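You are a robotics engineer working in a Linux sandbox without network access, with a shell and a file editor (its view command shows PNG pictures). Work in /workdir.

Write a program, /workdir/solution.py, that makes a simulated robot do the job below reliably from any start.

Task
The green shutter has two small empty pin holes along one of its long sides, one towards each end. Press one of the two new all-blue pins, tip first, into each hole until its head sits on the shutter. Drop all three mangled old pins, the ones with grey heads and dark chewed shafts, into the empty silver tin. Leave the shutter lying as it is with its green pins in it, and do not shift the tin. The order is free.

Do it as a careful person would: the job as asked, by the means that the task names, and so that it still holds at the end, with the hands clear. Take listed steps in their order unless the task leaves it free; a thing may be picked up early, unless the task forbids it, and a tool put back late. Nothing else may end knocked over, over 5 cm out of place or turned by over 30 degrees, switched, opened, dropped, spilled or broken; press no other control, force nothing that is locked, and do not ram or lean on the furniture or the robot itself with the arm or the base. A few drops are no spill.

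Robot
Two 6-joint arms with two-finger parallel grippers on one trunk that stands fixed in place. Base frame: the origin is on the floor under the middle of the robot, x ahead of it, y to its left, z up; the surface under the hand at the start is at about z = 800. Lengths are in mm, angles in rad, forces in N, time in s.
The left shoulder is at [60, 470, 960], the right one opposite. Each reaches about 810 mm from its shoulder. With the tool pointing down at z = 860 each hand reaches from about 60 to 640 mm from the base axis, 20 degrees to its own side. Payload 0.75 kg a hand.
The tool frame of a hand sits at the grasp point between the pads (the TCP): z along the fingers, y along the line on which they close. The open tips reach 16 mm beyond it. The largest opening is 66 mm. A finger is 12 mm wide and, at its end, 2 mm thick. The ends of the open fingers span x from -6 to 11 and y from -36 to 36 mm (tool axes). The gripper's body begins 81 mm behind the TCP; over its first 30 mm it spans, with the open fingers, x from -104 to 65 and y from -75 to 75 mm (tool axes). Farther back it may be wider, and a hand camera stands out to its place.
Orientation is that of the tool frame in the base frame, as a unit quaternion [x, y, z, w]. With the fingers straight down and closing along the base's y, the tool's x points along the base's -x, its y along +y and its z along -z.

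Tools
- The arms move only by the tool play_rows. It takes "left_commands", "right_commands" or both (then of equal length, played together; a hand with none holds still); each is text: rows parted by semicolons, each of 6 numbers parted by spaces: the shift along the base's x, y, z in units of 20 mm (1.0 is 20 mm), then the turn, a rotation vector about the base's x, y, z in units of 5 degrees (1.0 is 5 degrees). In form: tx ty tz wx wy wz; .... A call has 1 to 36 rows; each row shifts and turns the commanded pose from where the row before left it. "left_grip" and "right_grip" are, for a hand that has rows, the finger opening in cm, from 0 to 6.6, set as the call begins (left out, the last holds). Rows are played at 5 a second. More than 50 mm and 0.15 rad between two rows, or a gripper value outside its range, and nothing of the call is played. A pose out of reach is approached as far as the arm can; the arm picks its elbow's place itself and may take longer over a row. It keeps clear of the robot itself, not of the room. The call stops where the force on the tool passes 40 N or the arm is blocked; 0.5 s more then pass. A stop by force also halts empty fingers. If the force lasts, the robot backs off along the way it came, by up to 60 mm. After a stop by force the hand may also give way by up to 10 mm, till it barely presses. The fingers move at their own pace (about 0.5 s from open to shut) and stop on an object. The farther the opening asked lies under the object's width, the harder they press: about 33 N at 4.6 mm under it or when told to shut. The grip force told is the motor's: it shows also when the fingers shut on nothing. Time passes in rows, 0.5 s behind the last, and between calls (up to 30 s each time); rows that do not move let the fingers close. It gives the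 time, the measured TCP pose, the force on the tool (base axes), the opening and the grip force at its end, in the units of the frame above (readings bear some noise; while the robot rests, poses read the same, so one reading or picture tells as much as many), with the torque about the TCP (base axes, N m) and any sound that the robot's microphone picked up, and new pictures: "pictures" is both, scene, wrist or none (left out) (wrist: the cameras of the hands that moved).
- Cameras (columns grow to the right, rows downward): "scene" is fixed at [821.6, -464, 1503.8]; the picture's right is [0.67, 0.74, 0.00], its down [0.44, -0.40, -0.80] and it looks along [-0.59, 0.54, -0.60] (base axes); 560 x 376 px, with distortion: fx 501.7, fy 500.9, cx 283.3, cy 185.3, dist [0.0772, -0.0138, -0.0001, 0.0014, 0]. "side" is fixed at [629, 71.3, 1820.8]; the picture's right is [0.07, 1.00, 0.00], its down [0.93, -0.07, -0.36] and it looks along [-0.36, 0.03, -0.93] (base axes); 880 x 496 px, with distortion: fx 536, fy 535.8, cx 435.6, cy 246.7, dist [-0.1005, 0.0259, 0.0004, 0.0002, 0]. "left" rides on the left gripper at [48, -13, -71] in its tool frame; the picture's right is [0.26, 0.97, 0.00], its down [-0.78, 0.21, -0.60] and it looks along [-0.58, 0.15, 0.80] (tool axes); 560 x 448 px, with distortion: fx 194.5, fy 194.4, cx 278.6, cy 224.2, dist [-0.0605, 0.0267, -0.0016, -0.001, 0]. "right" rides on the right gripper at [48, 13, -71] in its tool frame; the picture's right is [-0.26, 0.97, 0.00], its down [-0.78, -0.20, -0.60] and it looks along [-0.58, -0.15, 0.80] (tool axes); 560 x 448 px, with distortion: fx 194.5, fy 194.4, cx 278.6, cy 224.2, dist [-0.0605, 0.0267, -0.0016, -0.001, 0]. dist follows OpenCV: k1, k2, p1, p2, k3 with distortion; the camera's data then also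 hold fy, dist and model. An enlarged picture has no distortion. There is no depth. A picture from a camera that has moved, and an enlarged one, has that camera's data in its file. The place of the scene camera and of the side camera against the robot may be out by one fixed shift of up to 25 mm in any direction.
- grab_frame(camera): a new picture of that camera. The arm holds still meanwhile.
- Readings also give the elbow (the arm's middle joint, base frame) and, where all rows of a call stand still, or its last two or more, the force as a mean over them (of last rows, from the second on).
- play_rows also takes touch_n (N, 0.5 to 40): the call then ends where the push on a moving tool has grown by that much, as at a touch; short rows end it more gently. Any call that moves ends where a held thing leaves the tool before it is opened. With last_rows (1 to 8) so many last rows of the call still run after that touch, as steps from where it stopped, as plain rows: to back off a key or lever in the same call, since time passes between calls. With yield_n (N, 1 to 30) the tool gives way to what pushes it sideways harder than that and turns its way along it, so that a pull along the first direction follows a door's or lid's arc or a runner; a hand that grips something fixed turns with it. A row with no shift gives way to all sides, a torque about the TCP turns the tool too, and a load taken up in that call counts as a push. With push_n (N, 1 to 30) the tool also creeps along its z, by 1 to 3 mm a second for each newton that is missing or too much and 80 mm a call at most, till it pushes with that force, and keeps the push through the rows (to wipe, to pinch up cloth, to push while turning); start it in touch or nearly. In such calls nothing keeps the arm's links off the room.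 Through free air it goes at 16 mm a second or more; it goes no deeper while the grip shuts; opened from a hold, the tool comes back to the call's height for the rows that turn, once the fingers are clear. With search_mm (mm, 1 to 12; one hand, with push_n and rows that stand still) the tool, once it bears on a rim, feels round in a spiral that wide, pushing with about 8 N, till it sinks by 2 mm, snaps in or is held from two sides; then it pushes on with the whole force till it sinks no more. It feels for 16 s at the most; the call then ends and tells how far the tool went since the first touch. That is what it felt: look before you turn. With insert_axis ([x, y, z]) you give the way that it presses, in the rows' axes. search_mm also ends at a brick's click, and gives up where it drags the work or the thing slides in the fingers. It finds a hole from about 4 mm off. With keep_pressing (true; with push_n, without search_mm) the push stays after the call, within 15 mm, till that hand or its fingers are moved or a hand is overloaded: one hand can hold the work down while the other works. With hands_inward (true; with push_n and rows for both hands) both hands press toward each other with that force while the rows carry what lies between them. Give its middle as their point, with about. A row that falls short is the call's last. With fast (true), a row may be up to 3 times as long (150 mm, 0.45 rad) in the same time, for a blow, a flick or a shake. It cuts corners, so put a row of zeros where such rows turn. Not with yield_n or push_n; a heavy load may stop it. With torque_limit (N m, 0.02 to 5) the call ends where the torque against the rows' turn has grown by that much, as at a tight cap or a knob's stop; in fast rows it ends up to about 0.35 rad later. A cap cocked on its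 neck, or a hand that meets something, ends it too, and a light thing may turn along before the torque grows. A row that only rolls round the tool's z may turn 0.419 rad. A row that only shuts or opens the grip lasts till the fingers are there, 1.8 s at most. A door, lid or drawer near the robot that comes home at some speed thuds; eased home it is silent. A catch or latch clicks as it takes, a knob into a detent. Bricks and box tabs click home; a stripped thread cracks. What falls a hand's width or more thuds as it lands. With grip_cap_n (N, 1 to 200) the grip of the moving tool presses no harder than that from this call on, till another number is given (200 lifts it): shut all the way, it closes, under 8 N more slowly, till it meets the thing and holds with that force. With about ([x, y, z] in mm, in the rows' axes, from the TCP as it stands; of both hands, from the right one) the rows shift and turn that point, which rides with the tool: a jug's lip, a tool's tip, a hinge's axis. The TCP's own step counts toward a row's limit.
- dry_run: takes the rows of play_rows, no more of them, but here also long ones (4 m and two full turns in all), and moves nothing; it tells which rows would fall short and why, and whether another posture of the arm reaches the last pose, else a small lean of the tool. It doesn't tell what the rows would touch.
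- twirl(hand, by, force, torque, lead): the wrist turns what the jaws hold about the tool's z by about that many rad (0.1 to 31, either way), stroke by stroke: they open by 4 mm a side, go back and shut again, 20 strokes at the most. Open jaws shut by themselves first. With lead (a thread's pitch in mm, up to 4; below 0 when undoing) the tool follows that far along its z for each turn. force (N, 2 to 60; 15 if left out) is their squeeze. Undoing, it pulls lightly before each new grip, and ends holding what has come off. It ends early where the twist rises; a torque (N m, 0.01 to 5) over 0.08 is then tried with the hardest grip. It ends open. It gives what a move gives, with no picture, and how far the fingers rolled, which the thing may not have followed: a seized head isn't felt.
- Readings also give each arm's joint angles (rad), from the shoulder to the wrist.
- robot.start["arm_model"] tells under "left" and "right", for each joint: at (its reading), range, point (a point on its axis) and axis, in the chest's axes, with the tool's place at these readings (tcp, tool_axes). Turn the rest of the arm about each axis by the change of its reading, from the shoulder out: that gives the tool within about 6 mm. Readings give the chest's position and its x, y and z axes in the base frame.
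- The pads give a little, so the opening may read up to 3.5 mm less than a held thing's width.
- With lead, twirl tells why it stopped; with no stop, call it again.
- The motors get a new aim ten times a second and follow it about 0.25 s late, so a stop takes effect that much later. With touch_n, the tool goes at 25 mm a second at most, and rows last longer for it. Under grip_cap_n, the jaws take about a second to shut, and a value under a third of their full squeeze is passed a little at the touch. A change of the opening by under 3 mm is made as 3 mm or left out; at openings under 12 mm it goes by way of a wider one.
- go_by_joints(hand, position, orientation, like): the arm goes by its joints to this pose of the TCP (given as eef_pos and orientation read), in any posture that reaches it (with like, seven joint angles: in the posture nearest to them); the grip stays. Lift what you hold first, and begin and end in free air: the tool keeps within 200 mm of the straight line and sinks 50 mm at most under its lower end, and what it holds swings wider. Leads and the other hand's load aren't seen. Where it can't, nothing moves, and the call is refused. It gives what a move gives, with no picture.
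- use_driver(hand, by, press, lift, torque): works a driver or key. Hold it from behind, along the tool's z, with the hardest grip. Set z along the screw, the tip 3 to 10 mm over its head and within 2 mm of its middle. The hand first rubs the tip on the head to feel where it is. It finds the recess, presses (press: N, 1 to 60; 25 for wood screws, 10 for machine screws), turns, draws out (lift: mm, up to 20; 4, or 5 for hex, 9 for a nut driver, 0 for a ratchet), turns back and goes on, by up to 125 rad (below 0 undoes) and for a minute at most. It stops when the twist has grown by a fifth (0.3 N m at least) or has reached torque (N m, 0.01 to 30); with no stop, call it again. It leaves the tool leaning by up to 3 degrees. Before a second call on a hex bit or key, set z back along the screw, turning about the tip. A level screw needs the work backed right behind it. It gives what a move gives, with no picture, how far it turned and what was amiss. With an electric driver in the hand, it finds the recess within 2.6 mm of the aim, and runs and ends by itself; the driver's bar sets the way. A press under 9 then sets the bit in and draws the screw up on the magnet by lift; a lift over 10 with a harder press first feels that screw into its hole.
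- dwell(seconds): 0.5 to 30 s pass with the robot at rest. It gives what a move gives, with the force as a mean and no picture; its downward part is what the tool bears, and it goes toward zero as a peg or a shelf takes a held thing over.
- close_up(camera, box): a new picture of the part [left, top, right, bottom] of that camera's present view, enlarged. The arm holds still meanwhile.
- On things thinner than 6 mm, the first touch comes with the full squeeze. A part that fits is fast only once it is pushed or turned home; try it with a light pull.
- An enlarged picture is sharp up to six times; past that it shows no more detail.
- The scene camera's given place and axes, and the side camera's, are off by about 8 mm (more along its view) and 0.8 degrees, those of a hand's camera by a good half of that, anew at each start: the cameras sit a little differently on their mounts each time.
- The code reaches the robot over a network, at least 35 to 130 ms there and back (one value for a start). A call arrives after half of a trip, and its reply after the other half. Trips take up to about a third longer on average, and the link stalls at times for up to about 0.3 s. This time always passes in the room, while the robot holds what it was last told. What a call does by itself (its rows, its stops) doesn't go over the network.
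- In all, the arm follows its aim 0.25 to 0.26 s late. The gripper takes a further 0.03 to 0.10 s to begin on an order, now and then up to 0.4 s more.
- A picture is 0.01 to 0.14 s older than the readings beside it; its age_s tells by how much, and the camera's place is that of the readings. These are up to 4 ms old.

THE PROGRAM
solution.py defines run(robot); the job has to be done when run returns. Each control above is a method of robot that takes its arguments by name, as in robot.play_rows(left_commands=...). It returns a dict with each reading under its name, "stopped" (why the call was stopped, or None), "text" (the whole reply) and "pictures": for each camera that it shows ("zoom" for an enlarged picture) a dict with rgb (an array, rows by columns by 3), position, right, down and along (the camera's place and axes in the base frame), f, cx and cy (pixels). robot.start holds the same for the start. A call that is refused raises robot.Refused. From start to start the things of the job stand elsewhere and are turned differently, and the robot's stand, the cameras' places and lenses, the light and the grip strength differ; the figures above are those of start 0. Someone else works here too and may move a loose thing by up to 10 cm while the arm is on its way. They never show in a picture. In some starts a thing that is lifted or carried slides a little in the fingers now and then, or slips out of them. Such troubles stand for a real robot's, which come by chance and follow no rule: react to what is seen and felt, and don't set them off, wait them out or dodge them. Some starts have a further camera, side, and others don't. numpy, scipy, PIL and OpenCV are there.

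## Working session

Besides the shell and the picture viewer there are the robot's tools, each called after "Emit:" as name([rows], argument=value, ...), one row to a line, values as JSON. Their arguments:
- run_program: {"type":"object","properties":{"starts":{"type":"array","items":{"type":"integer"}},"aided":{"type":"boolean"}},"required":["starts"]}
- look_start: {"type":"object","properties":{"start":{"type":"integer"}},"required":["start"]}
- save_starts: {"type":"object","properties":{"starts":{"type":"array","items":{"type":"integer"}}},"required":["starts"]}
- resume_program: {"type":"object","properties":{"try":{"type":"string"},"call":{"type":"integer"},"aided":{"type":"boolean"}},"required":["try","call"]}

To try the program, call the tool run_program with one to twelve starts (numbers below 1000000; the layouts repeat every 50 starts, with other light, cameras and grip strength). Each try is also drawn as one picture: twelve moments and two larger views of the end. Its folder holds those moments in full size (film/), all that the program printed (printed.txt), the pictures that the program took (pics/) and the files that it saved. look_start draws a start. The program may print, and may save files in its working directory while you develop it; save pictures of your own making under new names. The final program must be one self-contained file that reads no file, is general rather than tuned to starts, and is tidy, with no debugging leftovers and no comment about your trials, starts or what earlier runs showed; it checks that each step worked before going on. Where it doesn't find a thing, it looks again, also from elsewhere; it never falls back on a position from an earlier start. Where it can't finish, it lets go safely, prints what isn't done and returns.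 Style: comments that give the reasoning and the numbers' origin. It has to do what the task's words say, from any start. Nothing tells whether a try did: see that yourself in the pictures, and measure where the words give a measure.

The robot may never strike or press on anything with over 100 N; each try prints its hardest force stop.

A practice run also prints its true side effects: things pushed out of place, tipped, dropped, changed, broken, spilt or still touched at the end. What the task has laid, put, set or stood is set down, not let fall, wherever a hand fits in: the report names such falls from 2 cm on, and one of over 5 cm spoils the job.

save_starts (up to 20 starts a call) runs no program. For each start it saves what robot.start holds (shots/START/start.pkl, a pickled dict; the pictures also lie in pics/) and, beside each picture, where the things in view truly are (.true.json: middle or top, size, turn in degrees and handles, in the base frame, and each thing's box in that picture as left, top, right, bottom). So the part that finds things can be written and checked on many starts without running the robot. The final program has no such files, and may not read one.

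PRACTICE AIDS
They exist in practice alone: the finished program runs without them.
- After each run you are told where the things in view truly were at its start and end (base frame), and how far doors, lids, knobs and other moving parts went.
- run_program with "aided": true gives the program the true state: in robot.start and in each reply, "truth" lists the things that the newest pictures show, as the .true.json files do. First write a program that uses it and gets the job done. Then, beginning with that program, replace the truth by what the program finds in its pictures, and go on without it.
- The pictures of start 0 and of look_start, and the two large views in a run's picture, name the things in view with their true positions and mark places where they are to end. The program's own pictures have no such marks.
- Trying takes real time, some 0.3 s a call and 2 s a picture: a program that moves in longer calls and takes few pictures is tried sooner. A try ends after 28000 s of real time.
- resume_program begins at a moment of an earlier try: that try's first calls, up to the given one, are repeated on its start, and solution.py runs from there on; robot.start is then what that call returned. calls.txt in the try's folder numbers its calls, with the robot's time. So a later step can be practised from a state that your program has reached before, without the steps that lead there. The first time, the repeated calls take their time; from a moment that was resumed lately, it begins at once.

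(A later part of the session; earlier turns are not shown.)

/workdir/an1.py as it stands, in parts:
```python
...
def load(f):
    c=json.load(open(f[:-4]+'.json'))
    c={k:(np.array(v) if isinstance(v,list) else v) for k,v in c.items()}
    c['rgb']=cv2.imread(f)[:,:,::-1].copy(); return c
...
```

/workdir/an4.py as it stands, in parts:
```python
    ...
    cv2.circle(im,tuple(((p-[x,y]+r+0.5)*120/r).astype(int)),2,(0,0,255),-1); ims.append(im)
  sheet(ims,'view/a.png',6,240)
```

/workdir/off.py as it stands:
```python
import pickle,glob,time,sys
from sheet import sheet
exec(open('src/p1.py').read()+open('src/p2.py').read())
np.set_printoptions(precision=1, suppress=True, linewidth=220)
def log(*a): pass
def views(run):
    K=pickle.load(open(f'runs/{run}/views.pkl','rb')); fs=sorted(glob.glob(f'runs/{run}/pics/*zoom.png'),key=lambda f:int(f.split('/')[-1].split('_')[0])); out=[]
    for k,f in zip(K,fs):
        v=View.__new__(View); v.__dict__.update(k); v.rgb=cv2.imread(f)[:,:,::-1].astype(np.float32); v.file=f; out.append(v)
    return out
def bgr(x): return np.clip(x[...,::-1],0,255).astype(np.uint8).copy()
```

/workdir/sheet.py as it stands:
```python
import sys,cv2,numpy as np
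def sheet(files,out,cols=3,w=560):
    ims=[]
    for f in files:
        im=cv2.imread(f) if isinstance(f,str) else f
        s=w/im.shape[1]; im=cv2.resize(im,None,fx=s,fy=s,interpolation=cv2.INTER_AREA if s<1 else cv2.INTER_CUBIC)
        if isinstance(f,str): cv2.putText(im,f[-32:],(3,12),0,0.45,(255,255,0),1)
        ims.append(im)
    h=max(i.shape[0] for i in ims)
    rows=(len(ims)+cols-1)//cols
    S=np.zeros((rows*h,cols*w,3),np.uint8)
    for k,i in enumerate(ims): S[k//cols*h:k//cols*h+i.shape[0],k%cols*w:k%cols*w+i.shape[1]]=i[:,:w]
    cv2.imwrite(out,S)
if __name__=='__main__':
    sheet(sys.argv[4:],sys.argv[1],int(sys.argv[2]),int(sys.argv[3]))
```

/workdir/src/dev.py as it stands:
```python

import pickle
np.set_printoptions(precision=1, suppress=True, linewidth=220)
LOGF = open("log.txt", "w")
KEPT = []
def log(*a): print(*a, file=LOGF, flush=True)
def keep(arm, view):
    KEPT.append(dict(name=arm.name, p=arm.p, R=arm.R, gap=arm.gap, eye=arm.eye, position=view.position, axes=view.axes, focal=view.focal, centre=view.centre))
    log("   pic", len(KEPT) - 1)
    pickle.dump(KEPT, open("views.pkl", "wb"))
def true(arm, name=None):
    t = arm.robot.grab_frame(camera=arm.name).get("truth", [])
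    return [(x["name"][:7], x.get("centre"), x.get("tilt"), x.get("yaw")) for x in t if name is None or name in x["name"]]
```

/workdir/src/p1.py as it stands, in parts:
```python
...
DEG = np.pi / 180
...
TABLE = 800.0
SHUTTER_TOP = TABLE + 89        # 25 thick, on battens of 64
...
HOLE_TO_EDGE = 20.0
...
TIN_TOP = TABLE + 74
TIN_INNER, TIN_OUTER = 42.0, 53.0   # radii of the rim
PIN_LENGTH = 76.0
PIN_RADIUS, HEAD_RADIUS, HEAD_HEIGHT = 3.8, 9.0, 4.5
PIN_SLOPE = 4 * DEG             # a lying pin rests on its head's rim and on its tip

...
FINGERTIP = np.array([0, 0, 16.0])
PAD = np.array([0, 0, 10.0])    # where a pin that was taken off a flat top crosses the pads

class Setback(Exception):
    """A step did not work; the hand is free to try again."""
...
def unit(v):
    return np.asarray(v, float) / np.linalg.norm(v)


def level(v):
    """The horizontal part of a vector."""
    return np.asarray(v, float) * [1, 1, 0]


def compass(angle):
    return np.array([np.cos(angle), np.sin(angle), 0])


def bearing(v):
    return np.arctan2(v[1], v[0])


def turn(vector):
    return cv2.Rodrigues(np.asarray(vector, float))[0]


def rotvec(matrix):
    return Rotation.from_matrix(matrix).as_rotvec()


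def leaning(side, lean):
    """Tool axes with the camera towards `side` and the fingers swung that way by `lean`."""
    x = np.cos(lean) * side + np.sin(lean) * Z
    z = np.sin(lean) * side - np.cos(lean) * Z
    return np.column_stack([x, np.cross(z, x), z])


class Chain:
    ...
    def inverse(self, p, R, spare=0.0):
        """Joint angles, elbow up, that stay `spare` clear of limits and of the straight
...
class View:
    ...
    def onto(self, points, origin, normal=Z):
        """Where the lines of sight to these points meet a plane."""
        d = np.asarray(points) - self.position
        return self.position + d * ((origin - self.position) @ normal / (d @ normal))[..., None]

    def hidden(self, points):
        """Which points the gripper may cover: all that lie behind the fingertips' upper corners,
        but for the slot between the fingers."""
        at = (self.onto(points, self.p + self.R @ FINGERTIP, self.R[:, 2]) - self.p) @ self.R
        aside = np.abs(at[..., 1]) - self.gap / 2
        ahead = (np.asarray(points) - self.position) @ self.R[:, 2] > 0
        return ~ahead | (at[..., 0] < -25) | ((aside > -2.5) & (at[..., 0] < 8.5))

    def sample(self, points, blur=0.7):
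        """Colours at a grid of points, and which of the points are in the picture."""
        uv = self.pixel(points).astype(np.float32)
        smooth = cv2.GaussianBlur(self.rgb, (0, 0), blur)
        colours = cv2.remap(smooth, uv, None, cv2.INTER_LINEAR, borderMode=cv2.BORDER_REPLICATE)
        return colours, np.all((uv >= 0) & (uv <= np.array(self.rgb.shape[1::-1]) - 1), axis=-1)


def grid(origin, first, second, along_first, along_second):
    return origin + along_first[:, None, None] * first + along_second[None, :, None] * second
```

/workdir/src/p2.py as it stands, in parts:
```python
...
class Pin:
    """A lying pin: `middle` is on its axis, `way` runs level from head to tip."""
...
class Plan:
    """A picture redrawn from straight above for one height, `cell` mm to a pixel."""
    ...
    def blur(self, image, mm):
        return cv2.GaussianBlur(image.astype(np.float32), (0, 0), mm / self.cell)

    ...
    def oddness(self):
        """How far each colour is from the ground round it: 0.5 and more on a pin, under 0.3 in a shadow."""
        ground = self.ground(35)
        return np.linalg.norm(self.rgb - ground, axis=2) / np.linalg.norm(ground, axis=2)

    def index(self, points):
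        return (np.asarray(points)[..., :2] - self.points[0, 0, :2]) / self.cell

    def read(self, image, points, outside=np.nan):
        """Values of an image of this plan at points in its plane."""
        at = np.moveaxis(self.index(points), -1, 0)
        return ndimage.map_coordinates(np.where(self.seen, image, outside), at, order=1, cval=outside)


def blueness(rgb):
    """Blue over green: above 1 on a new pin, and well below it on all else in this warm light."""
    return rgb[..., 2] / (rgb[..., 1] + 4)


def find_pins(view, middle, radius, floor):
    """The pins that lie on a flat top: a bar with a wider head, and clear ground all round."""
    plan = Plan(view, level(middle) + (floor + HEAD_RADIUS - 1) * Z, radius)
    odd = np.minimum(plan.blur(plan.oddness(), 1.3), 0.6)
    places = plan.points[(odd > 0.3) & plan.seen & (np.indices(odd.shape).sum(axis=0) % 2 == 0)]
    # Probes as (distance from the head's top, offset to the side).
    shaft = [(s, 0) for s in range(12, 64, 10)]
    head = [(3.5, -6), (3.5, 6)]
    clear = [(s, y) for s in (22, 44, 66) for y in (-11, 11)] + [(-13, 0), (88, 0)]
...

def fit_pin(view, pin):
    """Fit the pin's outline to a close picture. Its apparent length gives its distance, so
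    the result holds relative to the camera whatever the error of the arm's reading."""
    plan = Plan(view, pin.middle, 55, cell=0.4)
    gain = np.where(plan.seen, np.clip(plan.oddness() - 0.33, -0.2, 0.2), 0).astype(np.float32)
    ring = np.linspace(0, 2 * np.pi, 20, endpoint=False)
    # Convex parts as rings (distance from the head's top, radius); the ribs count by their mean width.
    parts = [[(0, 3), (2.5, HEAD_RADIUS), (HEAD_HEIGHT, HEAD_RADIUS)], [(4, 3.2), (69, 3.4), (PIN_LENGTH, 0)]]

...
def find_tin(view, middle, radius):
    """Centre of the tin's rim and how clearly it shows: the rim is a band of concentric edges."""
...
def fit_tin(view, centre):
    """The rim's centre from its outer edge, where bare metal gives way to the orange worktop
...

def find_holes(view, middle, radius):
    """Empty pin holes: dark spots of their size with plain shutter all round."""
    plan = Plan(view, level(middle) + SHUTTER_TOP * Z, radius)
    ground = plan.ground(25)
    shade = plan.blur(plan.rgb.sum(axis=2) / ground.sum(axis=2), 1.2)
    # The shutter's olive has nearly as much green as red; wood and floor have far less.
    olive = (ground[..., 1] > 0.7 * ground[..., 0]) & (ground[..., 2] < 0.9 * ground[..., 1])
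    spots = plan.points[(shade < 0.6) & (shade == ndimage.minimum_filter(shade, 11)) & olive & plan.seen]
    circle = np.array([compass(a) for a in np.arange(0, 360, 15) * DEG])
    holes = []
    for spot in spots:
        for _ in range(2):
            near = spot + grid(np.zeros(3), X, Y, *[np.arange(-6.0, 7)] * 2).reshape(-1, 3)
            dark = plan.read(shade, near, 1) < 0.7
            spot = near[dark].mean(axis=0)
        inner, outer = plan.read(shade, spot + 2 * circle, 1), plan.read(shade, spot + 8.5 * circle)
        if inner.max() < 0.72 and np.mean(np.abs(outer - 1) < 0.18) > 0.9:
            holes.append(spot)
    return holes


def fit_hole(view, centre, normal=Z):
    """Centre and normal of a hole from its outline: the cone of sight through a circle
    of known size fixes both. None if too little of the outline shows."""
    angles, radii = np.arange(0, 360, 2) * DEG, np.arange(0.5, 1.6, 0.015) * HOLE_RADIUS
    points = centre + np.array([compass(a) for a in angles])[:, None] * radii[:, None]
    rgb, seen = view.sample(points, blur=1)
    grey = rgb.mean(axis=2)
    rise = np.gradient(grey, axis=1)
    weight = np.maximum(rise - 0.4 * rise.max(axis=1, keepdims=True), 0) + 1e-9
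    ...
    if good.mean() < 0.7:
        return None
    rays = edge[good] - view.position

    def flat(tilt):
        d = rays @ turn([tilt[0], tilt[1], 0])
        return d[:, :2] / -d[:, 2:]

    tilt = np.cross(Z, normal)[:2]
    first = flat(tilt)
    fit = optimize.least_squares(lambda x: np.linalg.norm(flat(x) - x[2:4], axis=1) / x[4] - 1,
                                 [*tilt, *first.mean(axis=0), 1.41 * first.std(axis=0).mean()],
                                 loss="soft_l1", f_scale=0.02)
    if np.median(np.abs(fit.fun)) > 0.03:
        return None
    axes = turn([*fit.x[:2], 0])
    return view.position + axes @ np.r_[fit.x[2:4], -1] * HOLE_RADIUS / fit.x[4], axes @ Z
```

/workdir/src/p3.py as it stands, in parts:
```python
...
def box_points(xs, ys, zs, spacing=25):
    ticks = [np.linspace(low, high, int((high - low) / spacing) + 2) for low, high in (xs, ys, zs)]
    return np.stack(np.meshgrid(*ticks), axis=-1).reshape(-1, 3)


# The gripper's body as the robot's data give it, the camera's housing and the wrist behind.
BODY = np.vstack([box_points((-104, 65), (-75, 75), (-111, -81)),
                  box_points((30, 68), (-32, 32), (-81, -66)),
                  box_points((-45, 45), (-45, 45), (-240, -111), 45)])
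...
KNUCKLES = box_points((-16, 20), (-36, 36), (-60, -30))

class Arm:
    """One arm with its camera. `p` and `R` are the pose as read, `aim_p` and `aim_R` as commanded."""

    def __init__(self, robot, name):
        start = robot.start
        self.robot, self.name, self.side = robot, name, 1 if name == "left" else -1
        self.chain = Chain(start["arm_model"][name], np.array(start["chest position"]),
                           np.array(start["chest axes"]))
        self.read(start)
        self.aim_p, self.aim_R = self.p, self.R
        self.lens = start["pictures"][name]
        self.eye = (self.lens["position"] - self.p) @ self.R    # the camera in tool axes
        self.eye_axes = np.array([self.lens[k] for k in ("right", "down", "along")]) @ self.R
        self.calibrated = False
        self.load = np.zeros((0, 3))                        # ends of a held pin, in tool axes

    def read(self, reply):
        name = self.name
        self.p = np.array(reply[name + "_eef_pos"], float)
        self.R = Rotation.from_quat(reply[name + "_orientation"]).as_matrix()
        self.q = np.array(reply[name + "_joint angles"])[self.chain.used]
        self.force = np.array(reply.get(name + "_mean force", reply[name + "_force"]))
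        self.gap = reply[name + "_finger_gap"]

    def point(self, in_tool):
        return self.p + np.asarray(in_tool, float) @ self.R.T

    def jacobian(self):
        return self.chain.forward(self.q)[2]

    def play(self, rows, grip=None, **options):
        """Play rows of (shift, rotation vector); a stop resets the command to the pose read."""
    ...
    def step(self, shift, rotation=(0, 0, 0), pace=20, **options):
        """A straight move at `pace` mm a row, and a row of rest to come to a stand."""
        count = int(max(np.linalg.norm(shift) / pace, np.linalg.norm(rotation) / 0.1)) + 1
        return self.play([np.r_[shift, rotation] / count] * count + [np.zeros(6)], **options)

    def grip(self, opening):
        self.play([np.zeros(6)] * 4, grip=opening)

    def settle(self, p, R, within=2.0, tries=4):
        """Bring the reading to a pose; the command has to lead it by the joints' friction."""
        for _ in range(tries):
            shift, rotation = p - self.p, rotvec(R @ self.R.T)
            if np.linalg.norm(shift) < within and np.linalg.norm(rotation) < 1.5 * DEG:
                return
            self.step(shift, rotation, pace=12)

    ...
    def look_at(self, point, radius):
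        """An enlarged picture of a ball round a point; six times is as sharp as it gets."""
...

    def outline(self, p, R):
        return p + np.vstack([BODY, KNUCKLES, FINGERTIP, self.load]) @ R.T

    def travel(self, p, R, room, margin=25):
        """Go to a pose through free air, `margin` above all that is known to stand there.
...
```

```bash
cd /workdir && cat > t3.py <<'EOF'
from off import *
V=views('018_start0'); ims=[]
for k,v in enumerate(V):
    p,R=pickle.load(open('runs/018_start0/r%d.pkl'%(k+1),'rb'))
    t=np.arange(-130,130,1/3); z=np.arange(-170,40,1/3)
    im=bgr(255*(v.sample(grid(p,R[:,2],R[:,k],z,t))[0]/255)**0.6)
    for a in range(-120,130,20):
        cv2.line(im,((a+130)*3,0),((a+130)*3,630),(0,255,0) if a==0 else (120,120,120),1); cv2.putText(im,str(a),((a+130)*3,625),0,0.4,(255,0,0))
    for a in range(-160,40,20):
        cv2.line(im,(0,(a+170)*3),(780,(a+170)*3),(0,255,0) if a==0 else (120,120,120),1); cv2.putText(im,str(a),(0,(a+170)*3),0,0.4,(255,0,0))
    ims.append(im)
sheet(ims,'view/a.png',2,780)
EOF
python3 t3.py
```

```text
(no output)
```

View /workdir/view/a.png

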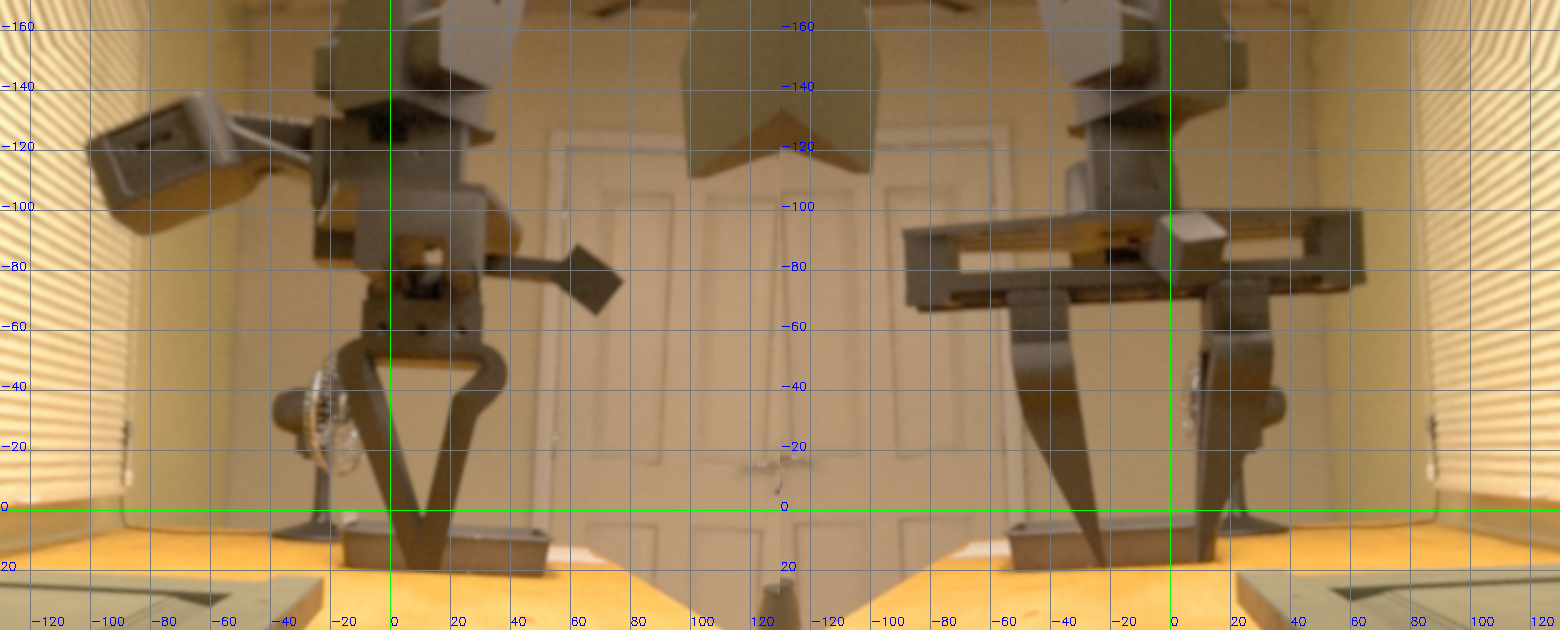

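```bash
cd /workdir && python3 - <<'EOF'
s=open('src/p2.py').read()
a=s.index('def find_pins'); b=s.index('def fit_pin')
s=s[:a]+'''def olive(rgb):
    """The shutter's paint has nearly as much green as red; wood and floor have far less."""
    return (rgb[..., 1] > 0.72 * rgb[..., 0]) & (rgb[..., 2] < 0.9 * rgb[..., 1])


def find_pins(view, middle, radius, floor):
    """The pins that lie on a flat top: a bar with a wider head, and clear ground all round."""
    plan = Plan(view, level(middle) + (floor + HEAD_RADIUS - 1) * Z, radius)
    ground = plan.ground(35)
    odd = np.minimum(plan.blur(plan.oddness(), 1.3), 0.6) * plan.seen
    ground_fits = olive(ground) if floor > TABLE else ground[..., 2] < 0.33 * ground[..., 0]
    places = plan.points[(odd > 0.3) & ground_fits & (np.indices(odd.shape).sum(axis=0) % 2 == 0)]
    # Probes as (distance from the head's top, offset to the side).
    solid = [(s, 0) for s in range(12, 64, 10)] + [(3.5, -6), (3.5, 6)]
    clear = [(s, y) for s in (22, 44, 66) for y in (-11, 11)] + [(-13, 0), (88, 0)]
    probes = np.array(solid + clear) - [PIN_LENGTH / 2, 0]
    around = np.where(plan.seen, odd, 0.3)
    best, ways = np.zeros(len(places)), np.zeros((len(places), 3))
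    for angle in np.arange(0, 360, 5) * DEG:
        way = compass(angle)
        offsets = probes @ [way, np.cross(Z, way)]
        live = np.nonzero(plan.read(odd, places[:, None] + offsets[[0, 5]]).min(axis=1) > 0.25)[0]
        on = plan.read(odd, places[live, None] + offsets[:len(solid)])
        off = plan.read(around, places[live, None] + offsets[len(solid):])
        score = (on.min(axis=1) + on.mean(axis=1)) / 2 - off.max(axis=1)
        score[on.min(axis=1) < off.max(axis=1) + 0.05] = 0
        better = score > best[live]
        best[live[better]], ways[live[better]] = score[better], way
    pins = []
    while len(best) and best.max() > 0.27:
        k = best.argmax()
        blue = np.percentile(plan.read(blueness(plan.rgb), places[k] + np.arange(-28, 25)[:, None] * ways[k]), 75)
        # Old pins are grey; gaps in the furniture and shadows on it are brown.
        if blue > 0.42:
            pins.append(Pin(places[k] - Z, ways[k], blue > 0.97, floor, np.linalg.norm(places[k] - view.position)))
            log("   pin", places[k], round(bearing(ways[k]) / DEG), "score %.2f blue %.2f" % (best[k], blue))  #D
        gaps = places - places[k]
        best[(np.abs(gaps @ ways[k]) < 45) & (np.abs(gaps @ np.cross(Z, ways[k])) < 10)] = 0
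    return pins


'''+s[b:]
s=s.replace('''    def read(self, image, points, outside=np.nan):
        """Values of an image of this plan at points in its plane."""
        at = np.moveaxis(self.index(points), -1, 0)
        return ndimage.map_coordinates(np.where(self.seen, image, outside), at, order=1, cval=outside)
''','''    def read(self, image, points):
        """Values of an image of this plan at points in its plane; 0 beyond it."""
        return ndimage.map_coordinates(image, np.moveaxis(self.index(points), -1, 0), order=1)
''')
a=s.index('def find_holes'); b=s.index('def fit_hole')
s=s[:a]+'''def find_holes(view, middle, radius):
    """Empty pin holes, the darkest first: spots of their size with plain shutter all round."""
    plan = Plan(view, level(middle) + SHUTTER_TOP * Z, radius)
    ground = plan.ground(25)
    shade = plan.blur(plan.rgb.sum(axis=2) / ground.sum(axis=2), 1.0)
    spots = plan.points[(shade < 0.6) & (shade == ndimage.minimum_filter(shade, 11)) & olive(ground) & plan.seen]
    circle = np.array([compass(a) for a in np.arange(0, 360, 15) * DEG])
    square = grid(np.zeros(3), X, Y, *[np.arange(-6.0, 7)] * 2).reshape(-1, 3)
    holes = []
    for spot in spots:
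        for _ in range(2):
            spot = spot + np.average(square, axis=0, weights=(plan.read(shade, spot + square) < 0.7) + 1e-6)
        inner, outer = plan.read(shade, spot + 2 * circle), plan.read(shade * plan.seen, spot + 8.5 * circle)
        if inner.max() < 0.7 and np.mean(np.abs(outer - 1) < 0.16) > 0.9:
            holes.append((inner.max() + 2 * outer.std(), spot))
            log("   hole", spot, "%.2f %.3f" % (inner.max(), outer.std()))  #D
    return [spot for _, spot in sorted(holes, key=lambda hole: hole[0])]


'''+s[b:]
s=s.replace('def fit_hole(view, centre, normal=Z):','def fit_hole(view, centre):').replace('''    tilt = np.cross(Z, normal)[:2]
    first = flat(tilt)
''','''    first = flat([0, 0])
''').replace('[*tilt, *first','[0, 0, *first')
s+='''
def find_head(view, hole):
    """Centre of the head of a pin that stands in a hole: the largest round blue patch there."""
    plan = Plan(view, hole + 3 * Z, 45, cell=0.25)
    blue = ndimage.binary_fill_holes(ndimage.binary_closing(blueness(plan.rgb) > 0.9, iterations=3)) & plan.seen
    depth = ndimage.distance_transform_edt(blue) * plan.cell
    if depth.max() < 0.7 * HEAD_RADIUS:
        return None
    centre = plan.points[depth > 0.9 * depth.max()].mean(axis=0)
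    return view.position + (centre - view.position) * HEAD_RADIUS / depth.max()


def best_match(image, template):
    """Where in an image the middle of a template fits best, in pixels from the image's middle."""
    scores = cv2.matchTemplate(image.astype(np.float32), template.astype(np.float32), cv2.TM_CCORR)
    return np.unravel_index(scores.argmax(), scores.shape) - (np.array(scores.shape) - 1) / 2


def contrast_template(inside, reach):
    """Weights that give the mean inside a shape less the mean round it."""
    return (inside & reach) / np.sum(inside & reach) - (~inside & reach) / np.sum(~inside & reach)


def find_eye(view):
    """Place of a hand's camera in tool axes, from the sight lines to the two fingertips' corners."""
    cell = 0.2
    ticks, near = np.arange(-85, 86) * cell, np.arange(-30, 31) * cell
    up, out = np.meshgrid(near, near, indexing="ij")
    # Seen from the camera, a finger runs outward and a little down from its tip's inner corner.
    finger = contrast_template((out > 0) & (up < -0.35 * np.maximum(out - 2, 0)), np.hypot(up, out) < 6)
    across, targets = [], []
    for side in (-1, 1):
        corner = FINGERTIP + [6, side * view.gap / 2, 0]
        axes = np.array([view.R[:, 0], side * view.R[:, 1]])
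        green = view.sample(grid(view.p + view.R @ corner, *axes, ticks, ticks))[0][..., 1]
        dark, bright = np.percentile(green, [8, 70])
        shift = best_match(np.clip((bright - green) / (bright - dark), 0.3, 0.7), finger) * cell
        ray = unit(view.p + view.R @ corner + shift @ axes - view.position) @ view.R
        across.append(np.eye(3) - np.outer(ray, ray))
        targets.append(across[-1] @ corner)
    eye, residue = np.linalg.lstsq(np.vstack(across), np.hstack(targets), rcond=None)[:2]
    log("   eye", eye, residue, view.gap)  #D
    return eye if residue[0] < 1 else None


def find_tip(view, expected):
    """The point of the held new pin, in tool axes; None if it is not near `expected`.

    The sight line is exact, the distance along it only as good as the ribs' width gives it.
    """
    origin = view.p + view.R @ expected
    sight = unit(origin - view.position)
    aside = unit(np.cross(sight, view.R @ (expected - PAD)))
    ahead = np.cross(aside, sight)
    cell = 0.1
    along, across = np.arange(-220, 201) * cell, np.arange(-140, 141) * cell
    points = grid(origin, ahead, aside, along, across)
    rgb, seen = view.sample(points, blur=1)
    blue = ndimage.binary_opening(blueness(rgb) > 1, iterations=2) & seen
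    rows = np.nonzero(blue.sum(axis=1) * cell > 2)[0]
    if len(rows) * cell < 8:
        return None
    end = rows[-1]
    # The ribs' envelope, taken over 5 mm, which is more than their pitch.
    ribs = ndimage.maximum_filter1d(blue, 50, axis=0)[max(end - 130, 0):end - 50]
    width = np.median(ribs.sum(axis=1)) * cell
    middle = int(np.median(np.nonzero(blue[max(end - 60, 0):end])[1]))
    # The cone mirrors its surroundings, so it shows only as a departure from the smooth ground.
    window = np.s_[max(end - 30, 0):end + 90, max(middle - 60, 0):middle + 61]
    patch = rgb[window]
    if patch.shape[:2] != (120, 121):
        return None
    s, y = (np.indices(patch.shape[:2]) - np.array([30, 60])[:, None, None]) * cell
    terms = np.stack([np.ones_like(s), s, y, s * s, s * y, y * y], axis=-1)
    free = (s + np.abs(y) > 5) & (s > -1)
    ground = free
    for _ in range(3):
        departure = np.linalg.norm(patch - terms @ np.linalg.lstsq(terms[ground], patch[ground], rcond=None)[0], axis=2)
        noise = np.median(departure[free])
        ground = free & (departure < 2 * noise)
    s, y = (np.indices((41, 41)) - 20) * cell
    cone = contrast_template(np.abs(y) < -0.67 * s, np.hypot(s, y) < 2)
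    strength = np.percentile(departure[30:45, 50:71], 30)
    row, column = best_match(np.clip(departure, 2 * noise, max(strength, 4 * noise))[:, 20:-20], cone) + [59.5, 60]
    apex = points[window][0, 0] + cell * (row * ahead + column * aside)
    log("   tip width %.2f blue end %.1f apex %.1f %.1f noise %.1f strength %.1f" % (width, along[end], row * cell - 3, column * cell - 6, noise, strength))  #D
    return (view.position + (apex - view.position) * RIB_WIDTH / width - view.p) @ view.R

'''
open('src/p2.py','w').write(s)

s=open('src/p1.py').read()
s=s.replace('PIN_SLOPE =','RIB_WIDTH = 8.6\nPIN_SLOPE =').replace('PAD = np.array([0, 0, 10.0])','PAD = np.array([0, 0, 11.5])')
open('src/p1.py','w').write(s)

s=open('src/p3.py').read()
a=s.index("# The gripper's body as"); b=s.index('class Arm:')
s=s[:a]+'''# The hand's outline in tool axes: finger rail, camera, the box opposite it, wrist, and the
# fingers, which widen from their tips, at the opening that takes a pin.
HAND = np.vstack([box_points((-32, 32), (-76, 76), (-105, -74)),
                  box_points((32, 68), (-25, 25), (-92, -66)),
                  box_points((-104, -32), (-28, 28), (-140, -96)),
                  box_points((-42, 42), (-42, 42), (-240, -105), 42),
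                  box_points((-28, 28), (-38, 38), (-56, -44)),
                  box_points((-17, 17), (-32, 32), (-32, -30)),
                  box_points((-13, 13), (-26, 26), (-17, -15))])
# The middle of that part of a hand camera's picture which the fingers leave free.
GAZE = unit([-0.12, 0, 1])


'''+s[b:]
s=s.replace('''        self.calibrated = False
''','''        self.skew = np.eye(3)                               # the true tool axes in the read ones
''').replace('''.as_matrix()
        self.q''','''.as_matrix() @ self.skew
        self.q''')
s=s.replace('''        self.read(start)
        self.aim_p''','''        self.skew = np.eye(3)                               # the true tool axes in the read ones
        self.read(start)
        self.aim_p''',1).replace('''@ self.R
        self.skew = np.eye(3)                               # the true tool axes in the read ones
''','''@ self.R
''')
s=s.replace('[BODY, KNUCKLES, FINGERTIP, self.load]','[HAND, FINGERTIP, self.load]')
s=s.replace('''    def outline(self''','''    def place_to_see(self, point, R, distance):
        """Where the tool, turned as R, has a point in the middle of its free view."""
        return point - R @ (self.eye + distance * GAZE)

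    def set_level(self, normal, point):
        """Correct the tool's tilt by a face that is level but was seen with this normal.
        Returns the corrected place of a point seen with it."""
        righting = turn(np.cross(normal, Z))
        change = self.R.T @ righting @ self.R
        self.skew, self.R, self.aim_R = self.skew @ change, self.R @ change, self.aim_R @ change
        self.chain.tool = self.chain.tool @ change
        log("   skew", rotvec(self.skew) / DEG)  #D
        return self.p + righting @ (point - self.p)

    def reaches(self, *poses):
        return all(self.chain.inverse(p, R, spare=0.2) is not None for p, R in poses)

    def feel_down(self, point, lowest, row=(0, 0, -1, 0, 0, 0)):
        """Lower a point of the tool in steps of 2 mm till it no longer follows (True) or is down
        at `lowest` (False). The force reading holds more friction than such a touch, so it is
        the lag that tells; the arm gives about 1 N for each mm of it."""
        heights = [self.point(point)[2]]
        while heights[-1] > lowest:
            stopped = self.play([np.array(row), np.array(row), np.zeros(6)])["stopped"]
            heights.append(self.point(point)[2])
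            if stopped:
                raise Setback("stopped while feeling down")
            # Before the first movement the steps only take up the shoulder's slack.
            begun = heights[0] - heights[-1] > 1.5 or self.force[2] > 14 or len(heights) > 15
            if len(heights) > 2 and begun and heights[-3] - heights[-1] < 1.0:
                return True
        return False

    def outline(self''')
open('src/p3.py','w').write(s)
EOF
cat > src/p4.py <<'EOF'

# ---------------------------------------------------------------- the room and the choice of moves

OPENING = 32.0                  # clears a pin's head by 7 mm a side
GRASP_FROM_HEAD = 37.0          # nearer the head, the widening fingers would pinch its rim
NEW_PIN_LEANS = (35 * DEG, 31 * DEG)    # more would bring the hand's box down on other pins
OLD_PIN_LEANS = (20 * DEG, 35 * DEG, 10 * DEG, 28 * DEG, 0)


class Room:
    """What is known of the worktop."""

    def __init__(self):
        self.holes = {}     # by the name of the arm on their side
        self.tin = None
        self.pins = []

    def edge(self, y):
        """x of the shutter's near edge."""
        if len(self.holes) < 2:
            return -np.inf
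        left, right = self.holes["left"], self.holes["right"]
        return right[0] + (left[0] - right[0]) * (y - right[1]) / (left[1] - right[1]) - HOLE_TO_EDGE

    def clearance(self, points, but=None, margin=10):
        """Least height of points over what stands under them or within `margin` of there."""
        # The battens' ends stand out from under the shutter by 17 mm.
        beyond = points[:, 0] - self.edge(points[:, 1]) + margin
        height = np.select([beyond > 0, beyond > -12], [SHUTTER_TOP, SHUTTER_TOP - 25], TABLE)
        if self.tin is None:
            return (points[:, 2] - np.maximum(height, TIN_TOP)).min()
        radius = np.linalg.norm(level(points - self.tin), axis=1)
        height = np.maximum(height, TIN_TOP * (radius < TIN_OUTER + margin) - 50 * (radius < TIN_INNER - margin))
        for pin in self.pins:
            if pin is not but:
                near = (np.abs((points - pin.middle) @ pin.way) < PIN_LENGTH / 2 + margin) & (
                    np.abs((points - pin.middle) @ np.cross(Z, pin.way)) < HEAD_RADIUS + margin)
                height = np.maximum(height, near * (pin.floor + 2 * HEAD_RADIUS))
        return (points[:, 2] - height).min()

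    def note(self, pins):
        """Enter sightings; of two of the same pin the one from nearer by counts."""
        for pin in pins:
            same = [old for old in self.pins if np.linalg.norm(level(old.middle - pin.middle)) < 35]
            if all(pin.distance < old.distance for old in same):
                self.pins = [old for old in self.pins if old not in same] + [pin]


@dataclass
class Grasp:
    """A hold across a pin's shaft, with the camera towards its tip (sense 1) or its head (-1)."""
    arm: Arm
    sense: int
    lean: float

    def pose(self, pin):
        R = leaning(self.sense * pin.way, self.lean)
        return pin.at(GRASP_FROM_HEAD) - R @ PAD, R

    def axis(self):
        """The held pin's direction on the camera's side, in tool axes."""
        angle = self.lean + self.sense * PIN_SLOPE
        return np.array([np.cos(angle), 0, np.sin(angle)])

    def possible(self, pin, room):
        p, R = self.pose(pin)
        look = self.arm.place_to_see(pin.middle, R, 200)
        return (self.arm.reaches((p, R), (p + 50 * Z, R), (look, R))
                and min(room.clearance(place + HAND @ R.T, but=pin) for place in (p, look)) > 8)


def plan_drop(grasp, room):
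    """The pose that hangs a pin, held so, best into the tin, as (merit, offset from the rim's
    centre, tool axes); None if the arm has none. Steep and deep is good."""
    arm, best = grasp.arm, None
    outward = bearing(room.tin - arm.chain.shoulder)
    for swing in np.arange(-90, 91, 15) * DEG:
        for pitch in np.arange(30, 76, 5) * DEG:
            R = leaning(-compass(outward + swing), -pitch)
            steep = -(R @ grasp.axis())[2]
            for depth in (15, 10, 5, 0, -5):
                offset = -depth * Z - R @ PAD
                merit = 60 * min(steep, 0.95) + depth - 3 * abs(swing)
                if steep < 0.75 or (best and merit <= best[0]):
                    break
                if room.clearance(room.tin + offset + HAND @ R.T) > 10:
                    if arm.reaches((room.tin + offset, R), (room.tin + offset + 70 * Z, R),
                                   (arm.place_to_see(room.tin, R, 200), R)):
                        best = merit, offset, R
                    break
    return best


def grasps_for(pin, arms, room):
    """The possible holds on a pin from which one of these arms can finish with it, the best first."""
    found = []
    for arm in arms:
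        for rank, lean in enumerate(NEW_PIN_LEANS if pin.new else OLD_PIN_LEANS):
            for sense in (1,) if pin.new else (1, -1):
                grasp = Grasp(arm, sense, lean)
                if grasp.possible(pin, room) and (pin.new or plan_drop(grasp, room)):
                    reach = np.linalg.norm(level(pin.middle - arm.chain.shoulder))
                    found.append((40 * rank + reach - 10 * sense, grasp))
    return [grasp for _, grasp in sorted(found, key=lambda entry: entry[0])]


def free_places(pin, room):
    """Ways to lay a pin along the clear strip before the shutter, the nearest first."""
    places = []
    for y in np.arange(room.holes["right"][1] + 120, room.holes["left"][1] - 120, 20):
        middle = np.array([room.edge(y) - 100, y, TABLE + 7])
        patch = middle + box_points((-20, 20), (-50, 50), (0, 0), 10)
        if room.clearance(patch, but=pin) > 0 and np.linalg.norm(level(middle - room.tin)) > 120:
            places += [Pin(middle, way, pin.new, TABLE, np.inf) for way in (Y, -Y)]
    return sorted(places, key=lambda place: np.linalg.norm(place.middle - pin.middle))


def plan_relay(pin, arms, finishers, room):
    """A hold on an awkward pin and a place to lay it from which it can be finished."""
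    holds = [Grasp(arm, sense, lean) for lean in sorted(OLD_PIN_LEANS) for arm in arms for sense in (1, -1)]
    holds = [grasp for grasp in holds if grasp.possible(pin, room)]
    for place in free_places(pin, room):
        grasp = next((grasp for grasp in holds if grasp.possible(place, room)), None)
        if grasp and grasps_for(place, finishers, room):
            return grasp, place
    return None, None

EOF
cat > src/p5.py <<'EOF'

# ---------------------------------------------------------------- the steps of the job

def park(arm, room):
    """Up and out to the arm's own side, clear of the work and of the other arm."""
    arm.travel(np.array([260, 580 * arm.side, 1060.0]), leaning(-X, 0), room)


def hover(arm, room, point, R, distance):
    arm.travel(arm.place_to_see(point, R, distance), R, room)


def wide_views(arm):
    """The upper half of the camera's picture, which the fingers leave free, in two enlargements."""
    rows, columns = arm.lens["rgb"].shape[:2]
    return [arm.look([left * columns, 0, (left + 0.56) * columns, 0.56 * rows]) for left in (0, 0.44)]


def measure_hole(arm, near, radius):
    """Centre and normal of the empty hole near a point, or None."""
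    view = arm.look_at(near, radius)
    spots = find_holes(view, near, 1.6 * radius)
    return fit_hole(view, spots[0]) if spots else None


def locate_hole(arm, room):
    """Find the hole on an arm's side, and on the way learn how its camera sits and how the
    tool is tilted."""
    down = leaning(-X, 0)
    for x, y in ((440, 540), (440, 400), (440, 680), (540, 540), (350, 540), (540, 400), (540, 680)):
        arm.travel(np.array([x, y * arm.side, SHUTTER_TOP + 170]), down, room)
        spots = [spot for view in wide_views(arm) for spot in find_holes(view, view.position, 240)]
        for spot in spots:
            # From the side, at 45 degrees, the hole's outline shows a tilt best.
            arm.travel(spot + [-15, -105 * arm.side, 110] - down @ arm.eye, down, room)
            found = measure_hole(arm, spot, 40)
            if found:
                found = measure_hole(arm, found[0], 18)
            if found and found[1][2] > np.cos(9 * DEG):
                eye = find_eye(arm.look_at(arm.point(FINGERTIP), 42))
                arm.grip(36); find_eye(arm.look_at(arm.point(FINGERTIP), 42)); arm.grip(66)  #D
                hole = found[0]
                if eye is not None:
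                    hole, arm.eye = hole + arm.R @ (eye - arm.eye), eye
                room.holes[arm.name] = arm.set_level(found[1], hole)
                log("HOLE", arm.name, room.holes[arm.name])  #D
                return
    raise Setback("no hole found")


def survey(arm, room, stations, floors=(TABLE,)):
    """Look down at the worktop from above these (distance before the shutter's edge, y)."""
    for before, y in stations:
        target = np.array([room.edge(y) - before, y, TABLE])
        hover(arm, room, target, leaning(-X, 0), 330)
        for view in wide_views(arm):
            for floor in floors:
                room.note(find_pins(view, view.position, 300, floor))
            centre, score = find_tin(view, view.position, 260)
            log("   tin", centre, "%.2f" % score)  #D
            if score > max(0.28, room.tin_score):
                room.tin, room.tin_score = centre, score


def locate_tin(arm, room, R):
    """Measure the tin afresh, with the tool turned as R. True if it stood where it was thought to."""
    hover(arm, room, room.tin, R, 200)
    view = arm.look_at(room.tin, 110)
    centre, score = find_tin(view, room.tin, 170)
    rim = fit_tin(view, centre) if score > 0.2 else None
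    log("   tin", centre, "%.2f" % score, rim)  #D
    if rim is None or abs(rim[2] - TIN_TOP) > 25:
        raise Setback("tin not seen")
    moved, room.tin = np.linalg.norm(rim - room.tin), rim
    return moved < 25


def pick(grasp, pin, room):
    """Take a pin off the flat, looking at it twice on the way."""
    arm = grasp.arm
    for distance in (200, 150, 150):
        hover(arm, room, pin.middle, grasp.pose(pin)[1], distance)
        view = arm.look_at(pin.middle, 0.5 * distance)
        seen = [other for other in find_pins(view, pin.middle, 150, pin.floor) if other.new == pin.new]
        room.pins.remove(pin)
        if not seen:
            raise Setback("pin not there")
        was, pin = pin, fit_pin(view, min(seen, key=lambda other: np.linalg.norm(other.middle - pin.middle)))
        room.pins = [other for other in room.pins if np.linalg.norm(level(other.middle - pin.middle)) > 20] + [pin]
        log("   fitted", pin.middle, bearing(pin.way) / DEG)  #D
        shift = np.linalg.norm(level(pin.middle - was.middle))
        if (shift > 25 or pin.way @ was.way < 0.95) and not grasp.possible(pin, room):
            raise Setback("pin has moved")
        if distance < 200 and shift < 10:
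            break
    p, R = grasp.pose(pin)
    arm.step(p + 32 * Z - arm.aim_p, rotvec(R @ arm.aim_R.T), pace=12, grip=OPENING)
    arm.step(-18 * Z, pace=6)
    arm.settle(level(p) + arm.p[2] * Z, R, tries=2)
    if not arm.feel_down(FINGERTIP, pin.floor - 25):
        raise Setback("nothing under the fingers")
    log("   grasp error", (arm.p - p) @ R, true(arm, "pin"))  #D
    arm.step(2 * Z)
    arm.grip(0)
    room.pins.remove(pin)
    arm.load = PAD + np.outer([-1, 1], grasp.axis() * PIN_LENGTH / 2)
    arm.step(55 * Z, pace=8)
    check_hold(arm)
    return pin


def check_hold(arm):
    """The shaft reads about 6.5 mm; empty fingers read 0, and the head over 12."""
    if not 2.5 < arm.gap < 10:
        raise Setback("no pin in the fingers")


def lay(grasp, place, room):
    """Set the held pin down on the worktop."""
    arm = grasp.arm
    p, R = grasp.pose(place)
    arm.travel(p + 60 * Z, R, room)
    arm.step(-30 * Z, pace=8)
    arm.feel_down(FINGERTIP, TABLE - 15)
    let_go(arm)
    room.pins.append(place)


def let_go(arm):
    arm.grip(OPENING)
    arm.load = np.zeros((0, 3))
    arm.step(60 * Z, pace=10)


def drop_in_tin(grasp, room):
    arm = grasp.arm
    for _ in range(4):
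        plan = plan_drop(grasp, room)
        if plan is None:
            raise Setback("tin out of reach")
        _, offset, R = plan
        log("   drop", plan[0], offset, R[:, 2] * 10)  #D
        if locate_tin(arm, room, R):
            break
    p = room.tin + offset
    arm.step(p + 60 * Z - arm.p, pace=12)
    arm.settle(p + 55 * Z, R, within=4, tries=2)
    check_hold(arm)
    if arm.step(p - arm.p, pace=8)["stopped"]:
        raise Setback("stopped over the tin")
    arm.settle(p, R, within=4, tries=1)
    check_hold(arm)
    log("   over tin", true(arm))  #D
    arm.grip(26)
    arm.load = np.zeros((0, 3))
    arm.step(60 * Z, pace=10)
    hover(arm, room, room.tin, R, 200); arm.look_at(room.tin, 60)  #D


class Insertion:
    """Sets the held new pin into a hole.

    The pin's end is blunt and has 0.4 mm of play, while the joints stick and slip by about
    1 mm. So the pin comes down leaning, with the low edge of its end dipping into the hole,
    and a roll of the wrist, the finest move there is, draws it on to the hole's far wall and
    stands it up. It leans against the pads, since it would pivot between them the other way.
    """

    LEAN = 15 * DEG
    SHORT = 3.0         # how far before the hole's centre the tip comes down

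    def __init__(self, grasp, room):
        self.arm, self.room = grasp.arm, room
        self.tip = PAD + (PIN_LENGTH - GRASP_FROM_HEAD) * grasp.axis()
        self.hole = room.holes[self.arm.name]
        for angle in (45, 55, 35, 65, 75):
            self.ahead = compass(-self.arm.side * angle * DEG)
            self.sweep = -self.arm.side * np.cross(Z, self.ahead)    # towards the shutter's edge
            poses = [self.pose(height * Z, lean) for height in (-25, 40) for lean in (0, self.LEAN)]
            if self.arm.reaches(*poses):
                break

    def pose(self, offset, lean):
        """The tool's pose with the tip at an offset from the hole and the pin's top leaning
        the way of the sweep."""
        axis = unit(self.tip - PAD)
        R = leaning(-self.ahead, np.arctan2(axis[2], axis[0]) - np.pi / 2)
        R = turn(np.cross(R @ axis, -Z)) @ R
        R = turn(R[:, 2] * -lean / (np.cross(R[:, 2], R @ axis) @ self.sweep)) @ R
        return self.hole + offset - R @ self.tip, R

    def offset(self):
        """The tip's place from the hole's centre: along the sweep, ahead and up."""
        return np.array([self.sweep, self.ahead, Z]) @ (self.arm.point(self.tip) - self.hole)

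    def shoulder_row(self):
        """1 mm down by the shoulder alone, so that the other joints stay stuck where they are."""
        row = self.arm.jacobian()[:, 1]
        return row / -(row[2] + np.cross(row[3:], self.arm.R @ self.tip)[2])

    def rolled(self):
        """How the tip moves for a radian of roll."""
        return np.cross(self.arm.R[:, 2], self.arm.R @ self.tip)

    def miss(self):
        """How far ahead of the hole's centre the tip would pass in sinking and rolling from here."""
        row = self.shoulder_row()
        moves = np.column_stack([self.rolled(), row[:3] + np.cross(row[3:], self.arm.R @ self.tip), -self.ahead])
        return np.linalg.solve(moves, self.hole - self.arm.point(self.tip))[2]

    def see_tip(self, view):
        tip = find_tip(view, self.tip)
        log("   tip", tip)  #D
        if tip is None:
            raise Setback("pin askew")
        return tip

    def approach(self):
        """Come over the hole, and see how the pin has stood the carrying."""
        arm = self.arm
        arm.travel(*self.pose(40 * Z - 25 * self.ahead - 10 * self.sweep, 0), self.room)
        check_hold(arm)
        found = measure_hole(arm, self.hole, 35)
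        if found is None:
            raise Setback("hole not seen")
        self.hole = arm.set_level(found[1], found[0])
        self.tip = self.see_tip(arm.look_at(arm.point(self.tip), 22))
        self.check_pin()

    def check_pin(self):
        free = self.tip - PAD
        if not (24 < np.linalg.norm(free) < 56 and 22 * DEG < np.arctan2(free[2], free[0]) < 62 * DEG):
            raise Setback("pin askew")

    def gauge(self):
        """Stand the tip on the shutter beside the hole. It then lies in the plane that the hole's
        outline gives, which fixes its distance from the camera on the hole's own scale."""
        arm = self.arm
        beside = -11 * self.sweep
        arm.settle(*self.pose(beside + 20 * Z, 0), within=4, tries=2)
        arm.step(-12 * Z, pace=4)
        sighted = self.see_tip(arm.look_at(arm.point(self.tip), 16))
        if not arm.feel_down(self.tip, self.hole[2] - 14, self.shoulder_row()):
            raise Setback("nothing under the tip")
        view = arm.look_at(self.hole, 16)
        spots = find_holes(view, self.hole, 24)
        found = fit_hole(view, spots[0] if spots else view.onto(self.hole, SHUTTER_TOP * Z))
        log("   gauge", self.offset(), found, true(arm, "new"))  #D
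        self.see_tip(view)  #D
        if found is None:
            raise Setback("hole not seen")
        self.hole = arm.set_level(found[1], found[0])
        self.tip = (view.__class__(arm.lens, arm).onto(arm.point(sighted), self.hole) - arm.p) @ arm.R
        log("   gauged tip", self.tip, "hole", self.hole, self.offset())  #D
        self.lift(8)
        self.check_pin()

    def lift(self, height):
        for _ in range(6):
            if self.offset()[2] > height - 2:
                return
            self.arm.step((height - self.offset()[2] + 3) * Z, pace=4)

    def attempt(self, bias):
        """One try at the hole, aimed `bias` ahead of it. True if the pin went in."""
        arm = self.arm
        p, R = self.pose(-self.SHORT * self.sweep + 7 * Z, self.LEAN)
        arm.step(p - arm.p + max(0, arm.p[2] - p[2]) * Z, rotvec(R @ arm.R.T), pace=5)
        found = fit_hole(arm.look_at(self.hole, 12), self.hole)
        if found:
            log("   hole again", found[0] - self.hole, found[1] / DEG)  #D
            self.hole = found[0]
        for _ in range(10):
            short, _, height = self.offset()
            error = self.miss() - bias
            log("   hover", self.offset(), "miss %.2f" % error)  #D
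            if abs(error) < 0.45 and abs(short + self.SHORT) < 1.3:
                break
            arm.step(-error * self.ahead - (short + self.SHORT) * self.sweep + max(0, 4 - height) * Z)
        arm.feel_down(self.tip, self.hole[2] - 4, self.shoulder_row())
        log("   down", self.offset(), "miss %.2f" % self.miss()); arm.look_at(self.hole, 12)  #D
        roll = (2 - self.offset()[0]) / (self.rolled() @ self.sweep)
        arm.play([np.r_[0, 0, 0, arm.R[:, 2] * roll / 8]] * 8 + [np.zeros(6)])
        log("   swept", self.offset(), true(arm, "new")); arm.look_at(self.hole, 12)  #D
        upright = rotvec(self.pose(0 * Z, 0)[1] @ arm.R.T)
        shift = (np.eye(3) - turn(upright)) @ arm.R @ self.tip - 1.5 * self.sweep - 4 * Z
        arm.play([np.r_[shift, upright] / 8] * 8 + [np.zeros(6)])
        log("   upright", self.offset(), true(arm, "new")); arm.look_at(self.hole, 12)  #D
        if self.offset()[2] < -1.5:
            arm.feel_down(self.tip, self.hole[2] - 24)
            log("   sunk", self.offset(), true(arm, "new"))  #D
        return self.offset()[2] < -7

    def run(self):
        self.approach()
        for biases in ((0, 0.9, -0.9), (0, 1.6, -1.6), (0.5, -0.5, 2.3, -2.3)):
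            self.gauge()
            for bias in biases:
                if self.attempt(bias):
                    log("INSERTED", bias)  #D
                    arm = self.arm
                    arm.step(2 * Z)
                    arm.grip(OPENING)
                    arm.load = np.zeros((0, 3))
                    arm.step(-60 * arm.R[:, 2], pace=8)
                    return self.hole
                self.lift(7)
        raise Setback("pin would not go in")


def press(arm, room):
    """Push the pin that stands in this arm's hole home with the shut fingertips."""
    hole, R = room.holes[arm.name], leaning(-X, 0)
    arm.step((hole[2] + 100 - arm.point(FINGERTIP)[2]) * Z)
    for _ in range(2):
        arm.travel(arm.place_to_see(hole, R, 200), R, room, margin=90)
        head = find_head(arm.look_at(hole, 45), hole)
        log("   head", head, true(arm, "new"))  #D
        if head is None:
            raise Setback("no pin in the hole")
        arm.travel(arm.place_to_see(head, R, 125), R, room)
        head = find_head(arm.look_at(head, 25), head - 3 * Z)
        log("   head", head)  #D
        p = head - R @ FINGERTIP
        arm.step(p + 32 * Z - arm.p, pace=10, grip=0)
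        arm.step(-16 * Z, pace=6)
        arm.settle(level(p) + arm.p[2] * Z, R, within=1.2, tries=4)
        arm.feel_down(FINGERTIP, hole[2] - 15)
        log("   on head", arm.point(FINGERTIP) - head, true(arm, "new"))  #D
        clicked = False
        for _ in range(16):
            reply = arm.step(-4 * Z, pace=2)
            clicked = clicked or "click" in str(reply.get("heard", ""))
            if reply["stopped"] or arm.force[2] > (26 if clicked else 34):
                break
        log("   pressed", clicked, arm.point(FINGERTIP) - head, true(arm, "new"))  #D
        arm.step((arm.p[2] - arm.aim_p[2] + 50) * Z, pace=8)
        if clicked:
            return

EOF
cat > exp.py <<'EOF'
def run(robot):
    room=Room(); room.tin_score=0; arms=[Arm(robot,n) for n in ('left','right')]
    for a in arms: park(a,room)
    for a in arms: locate_hole(a,room)
    mid=(room.holes['left'][1]+room.holes['right'][1])/2
    for a in arms:
        survey(a,room,[(95,mid+a.side*y) for y in ((360,80) if a.side>0 else (360,120))]); park(a,room)
    log('ROOM',room.tin,[(p.middle,p.new) for p in room.pins])
    for new in (False,True):
        for pin in [p for p in room.pins if p.new==new]:
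            try:
                g=grasps_for(pin,arms if not new else [arms[0] if pin.middle[1]>mid else arms[1]],room)[0]; a=g.arm
                log('PIN',pin.middle,a.name,g.sense,g.lean/DEG)
                pick(g,pin,room)
                if new:
                    room.holes[a.name]=Insertion(g,room).run(); press(a,room)
                else: drop_in_tin(g,room)
            except Setback as e:
                log('SETBACK',e); a.step(50*Z)
            park(a,room)
EOF
cat > mk.sh <<'EOF'
cat src/p1.py src/p2.py src/p3.py src/p4.py src/p5.py src/dev.py ${1:-exp.py} > solution.py; python3 -m py_compile solution.py
EOF
sh mk.sh; python3 - <<'EOF'
exec(open('/workdir/off.py').read())
for st in (0,5,12):
    V=views('017_start%d'%st)
    for i,v in enumerate(V):
        P=find_pins(v,v.position,320,TABLE); Q=find_pins(v,v.position,250,SHUTTER_TOP);H=find_holes(v,v.position,250)
        if P or Q or H: print(st,i,[(p.middle[:2].round().tolist(),bool(p.new)) for p in P],len(Q),*H)
EOF
```

```text
0 1 [] 0 [431.8 594.5 889. ]
0 2 [([294.0, 292.0], False), ([304.0, 448.0], True)] 0 [432.4 589.3 889. ]
0 3 [] 0 [432.4 589.1 889. ]
0 4 [([304.0, -43.0], False)] 0 [294.8  81.4 889. ]
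0 5 [([319.0, 290.0], False)] 0
0 6 [] 0 [ 472.5 -578.   889. ]
0 7 [] 0 [ 433.9 -491.2  889. ]
0 9 [([311.0, -338.0], True)] 0 [ 436.9 -490.2  889. ]
0 10 [([309.0, -339.0], True), ([308.0, -148.0], False)] 0
0 11 [([307.0, -49.0], False)] 0
5 1 [] 0 [436.4 693.8 889. ]
5 2 [([312.0, 379.0], False)] 0
5 3 [([313.0, 540.0], True)] 0
5 4 [([310.0, -68.0], False), ([312.0, 32.0], False)] 0
5 5 [([312.0, 374.0], False)] 0
5 7 [] 0 [ 447.  -370.1  889. ]
5 10 [([288.0, -246.0], True)] 0
5 11 [([306.0, 38.0], False), ([299.0, -61.0], False)] 0
12 1 [] 0 [473.  637.7 889. ]
12 2 [([366.0, 330.0], False), ([355.0, 489.0], True)] 0
12 4 [([373.0, -87.0], False), ([368.0, 8.0], False)] 0
12 5 [([347.0, 343.0], False)] 0
12 7 [] 0 [ 476.9 -451.4  889. ]
12 9 [([355.0, -309.0], True)] 0
12 10 [([363.0, -300.0], True)] 0
12 11 [([365.0, -12.0], False), ([364.0, -111.0], False)] 0
```

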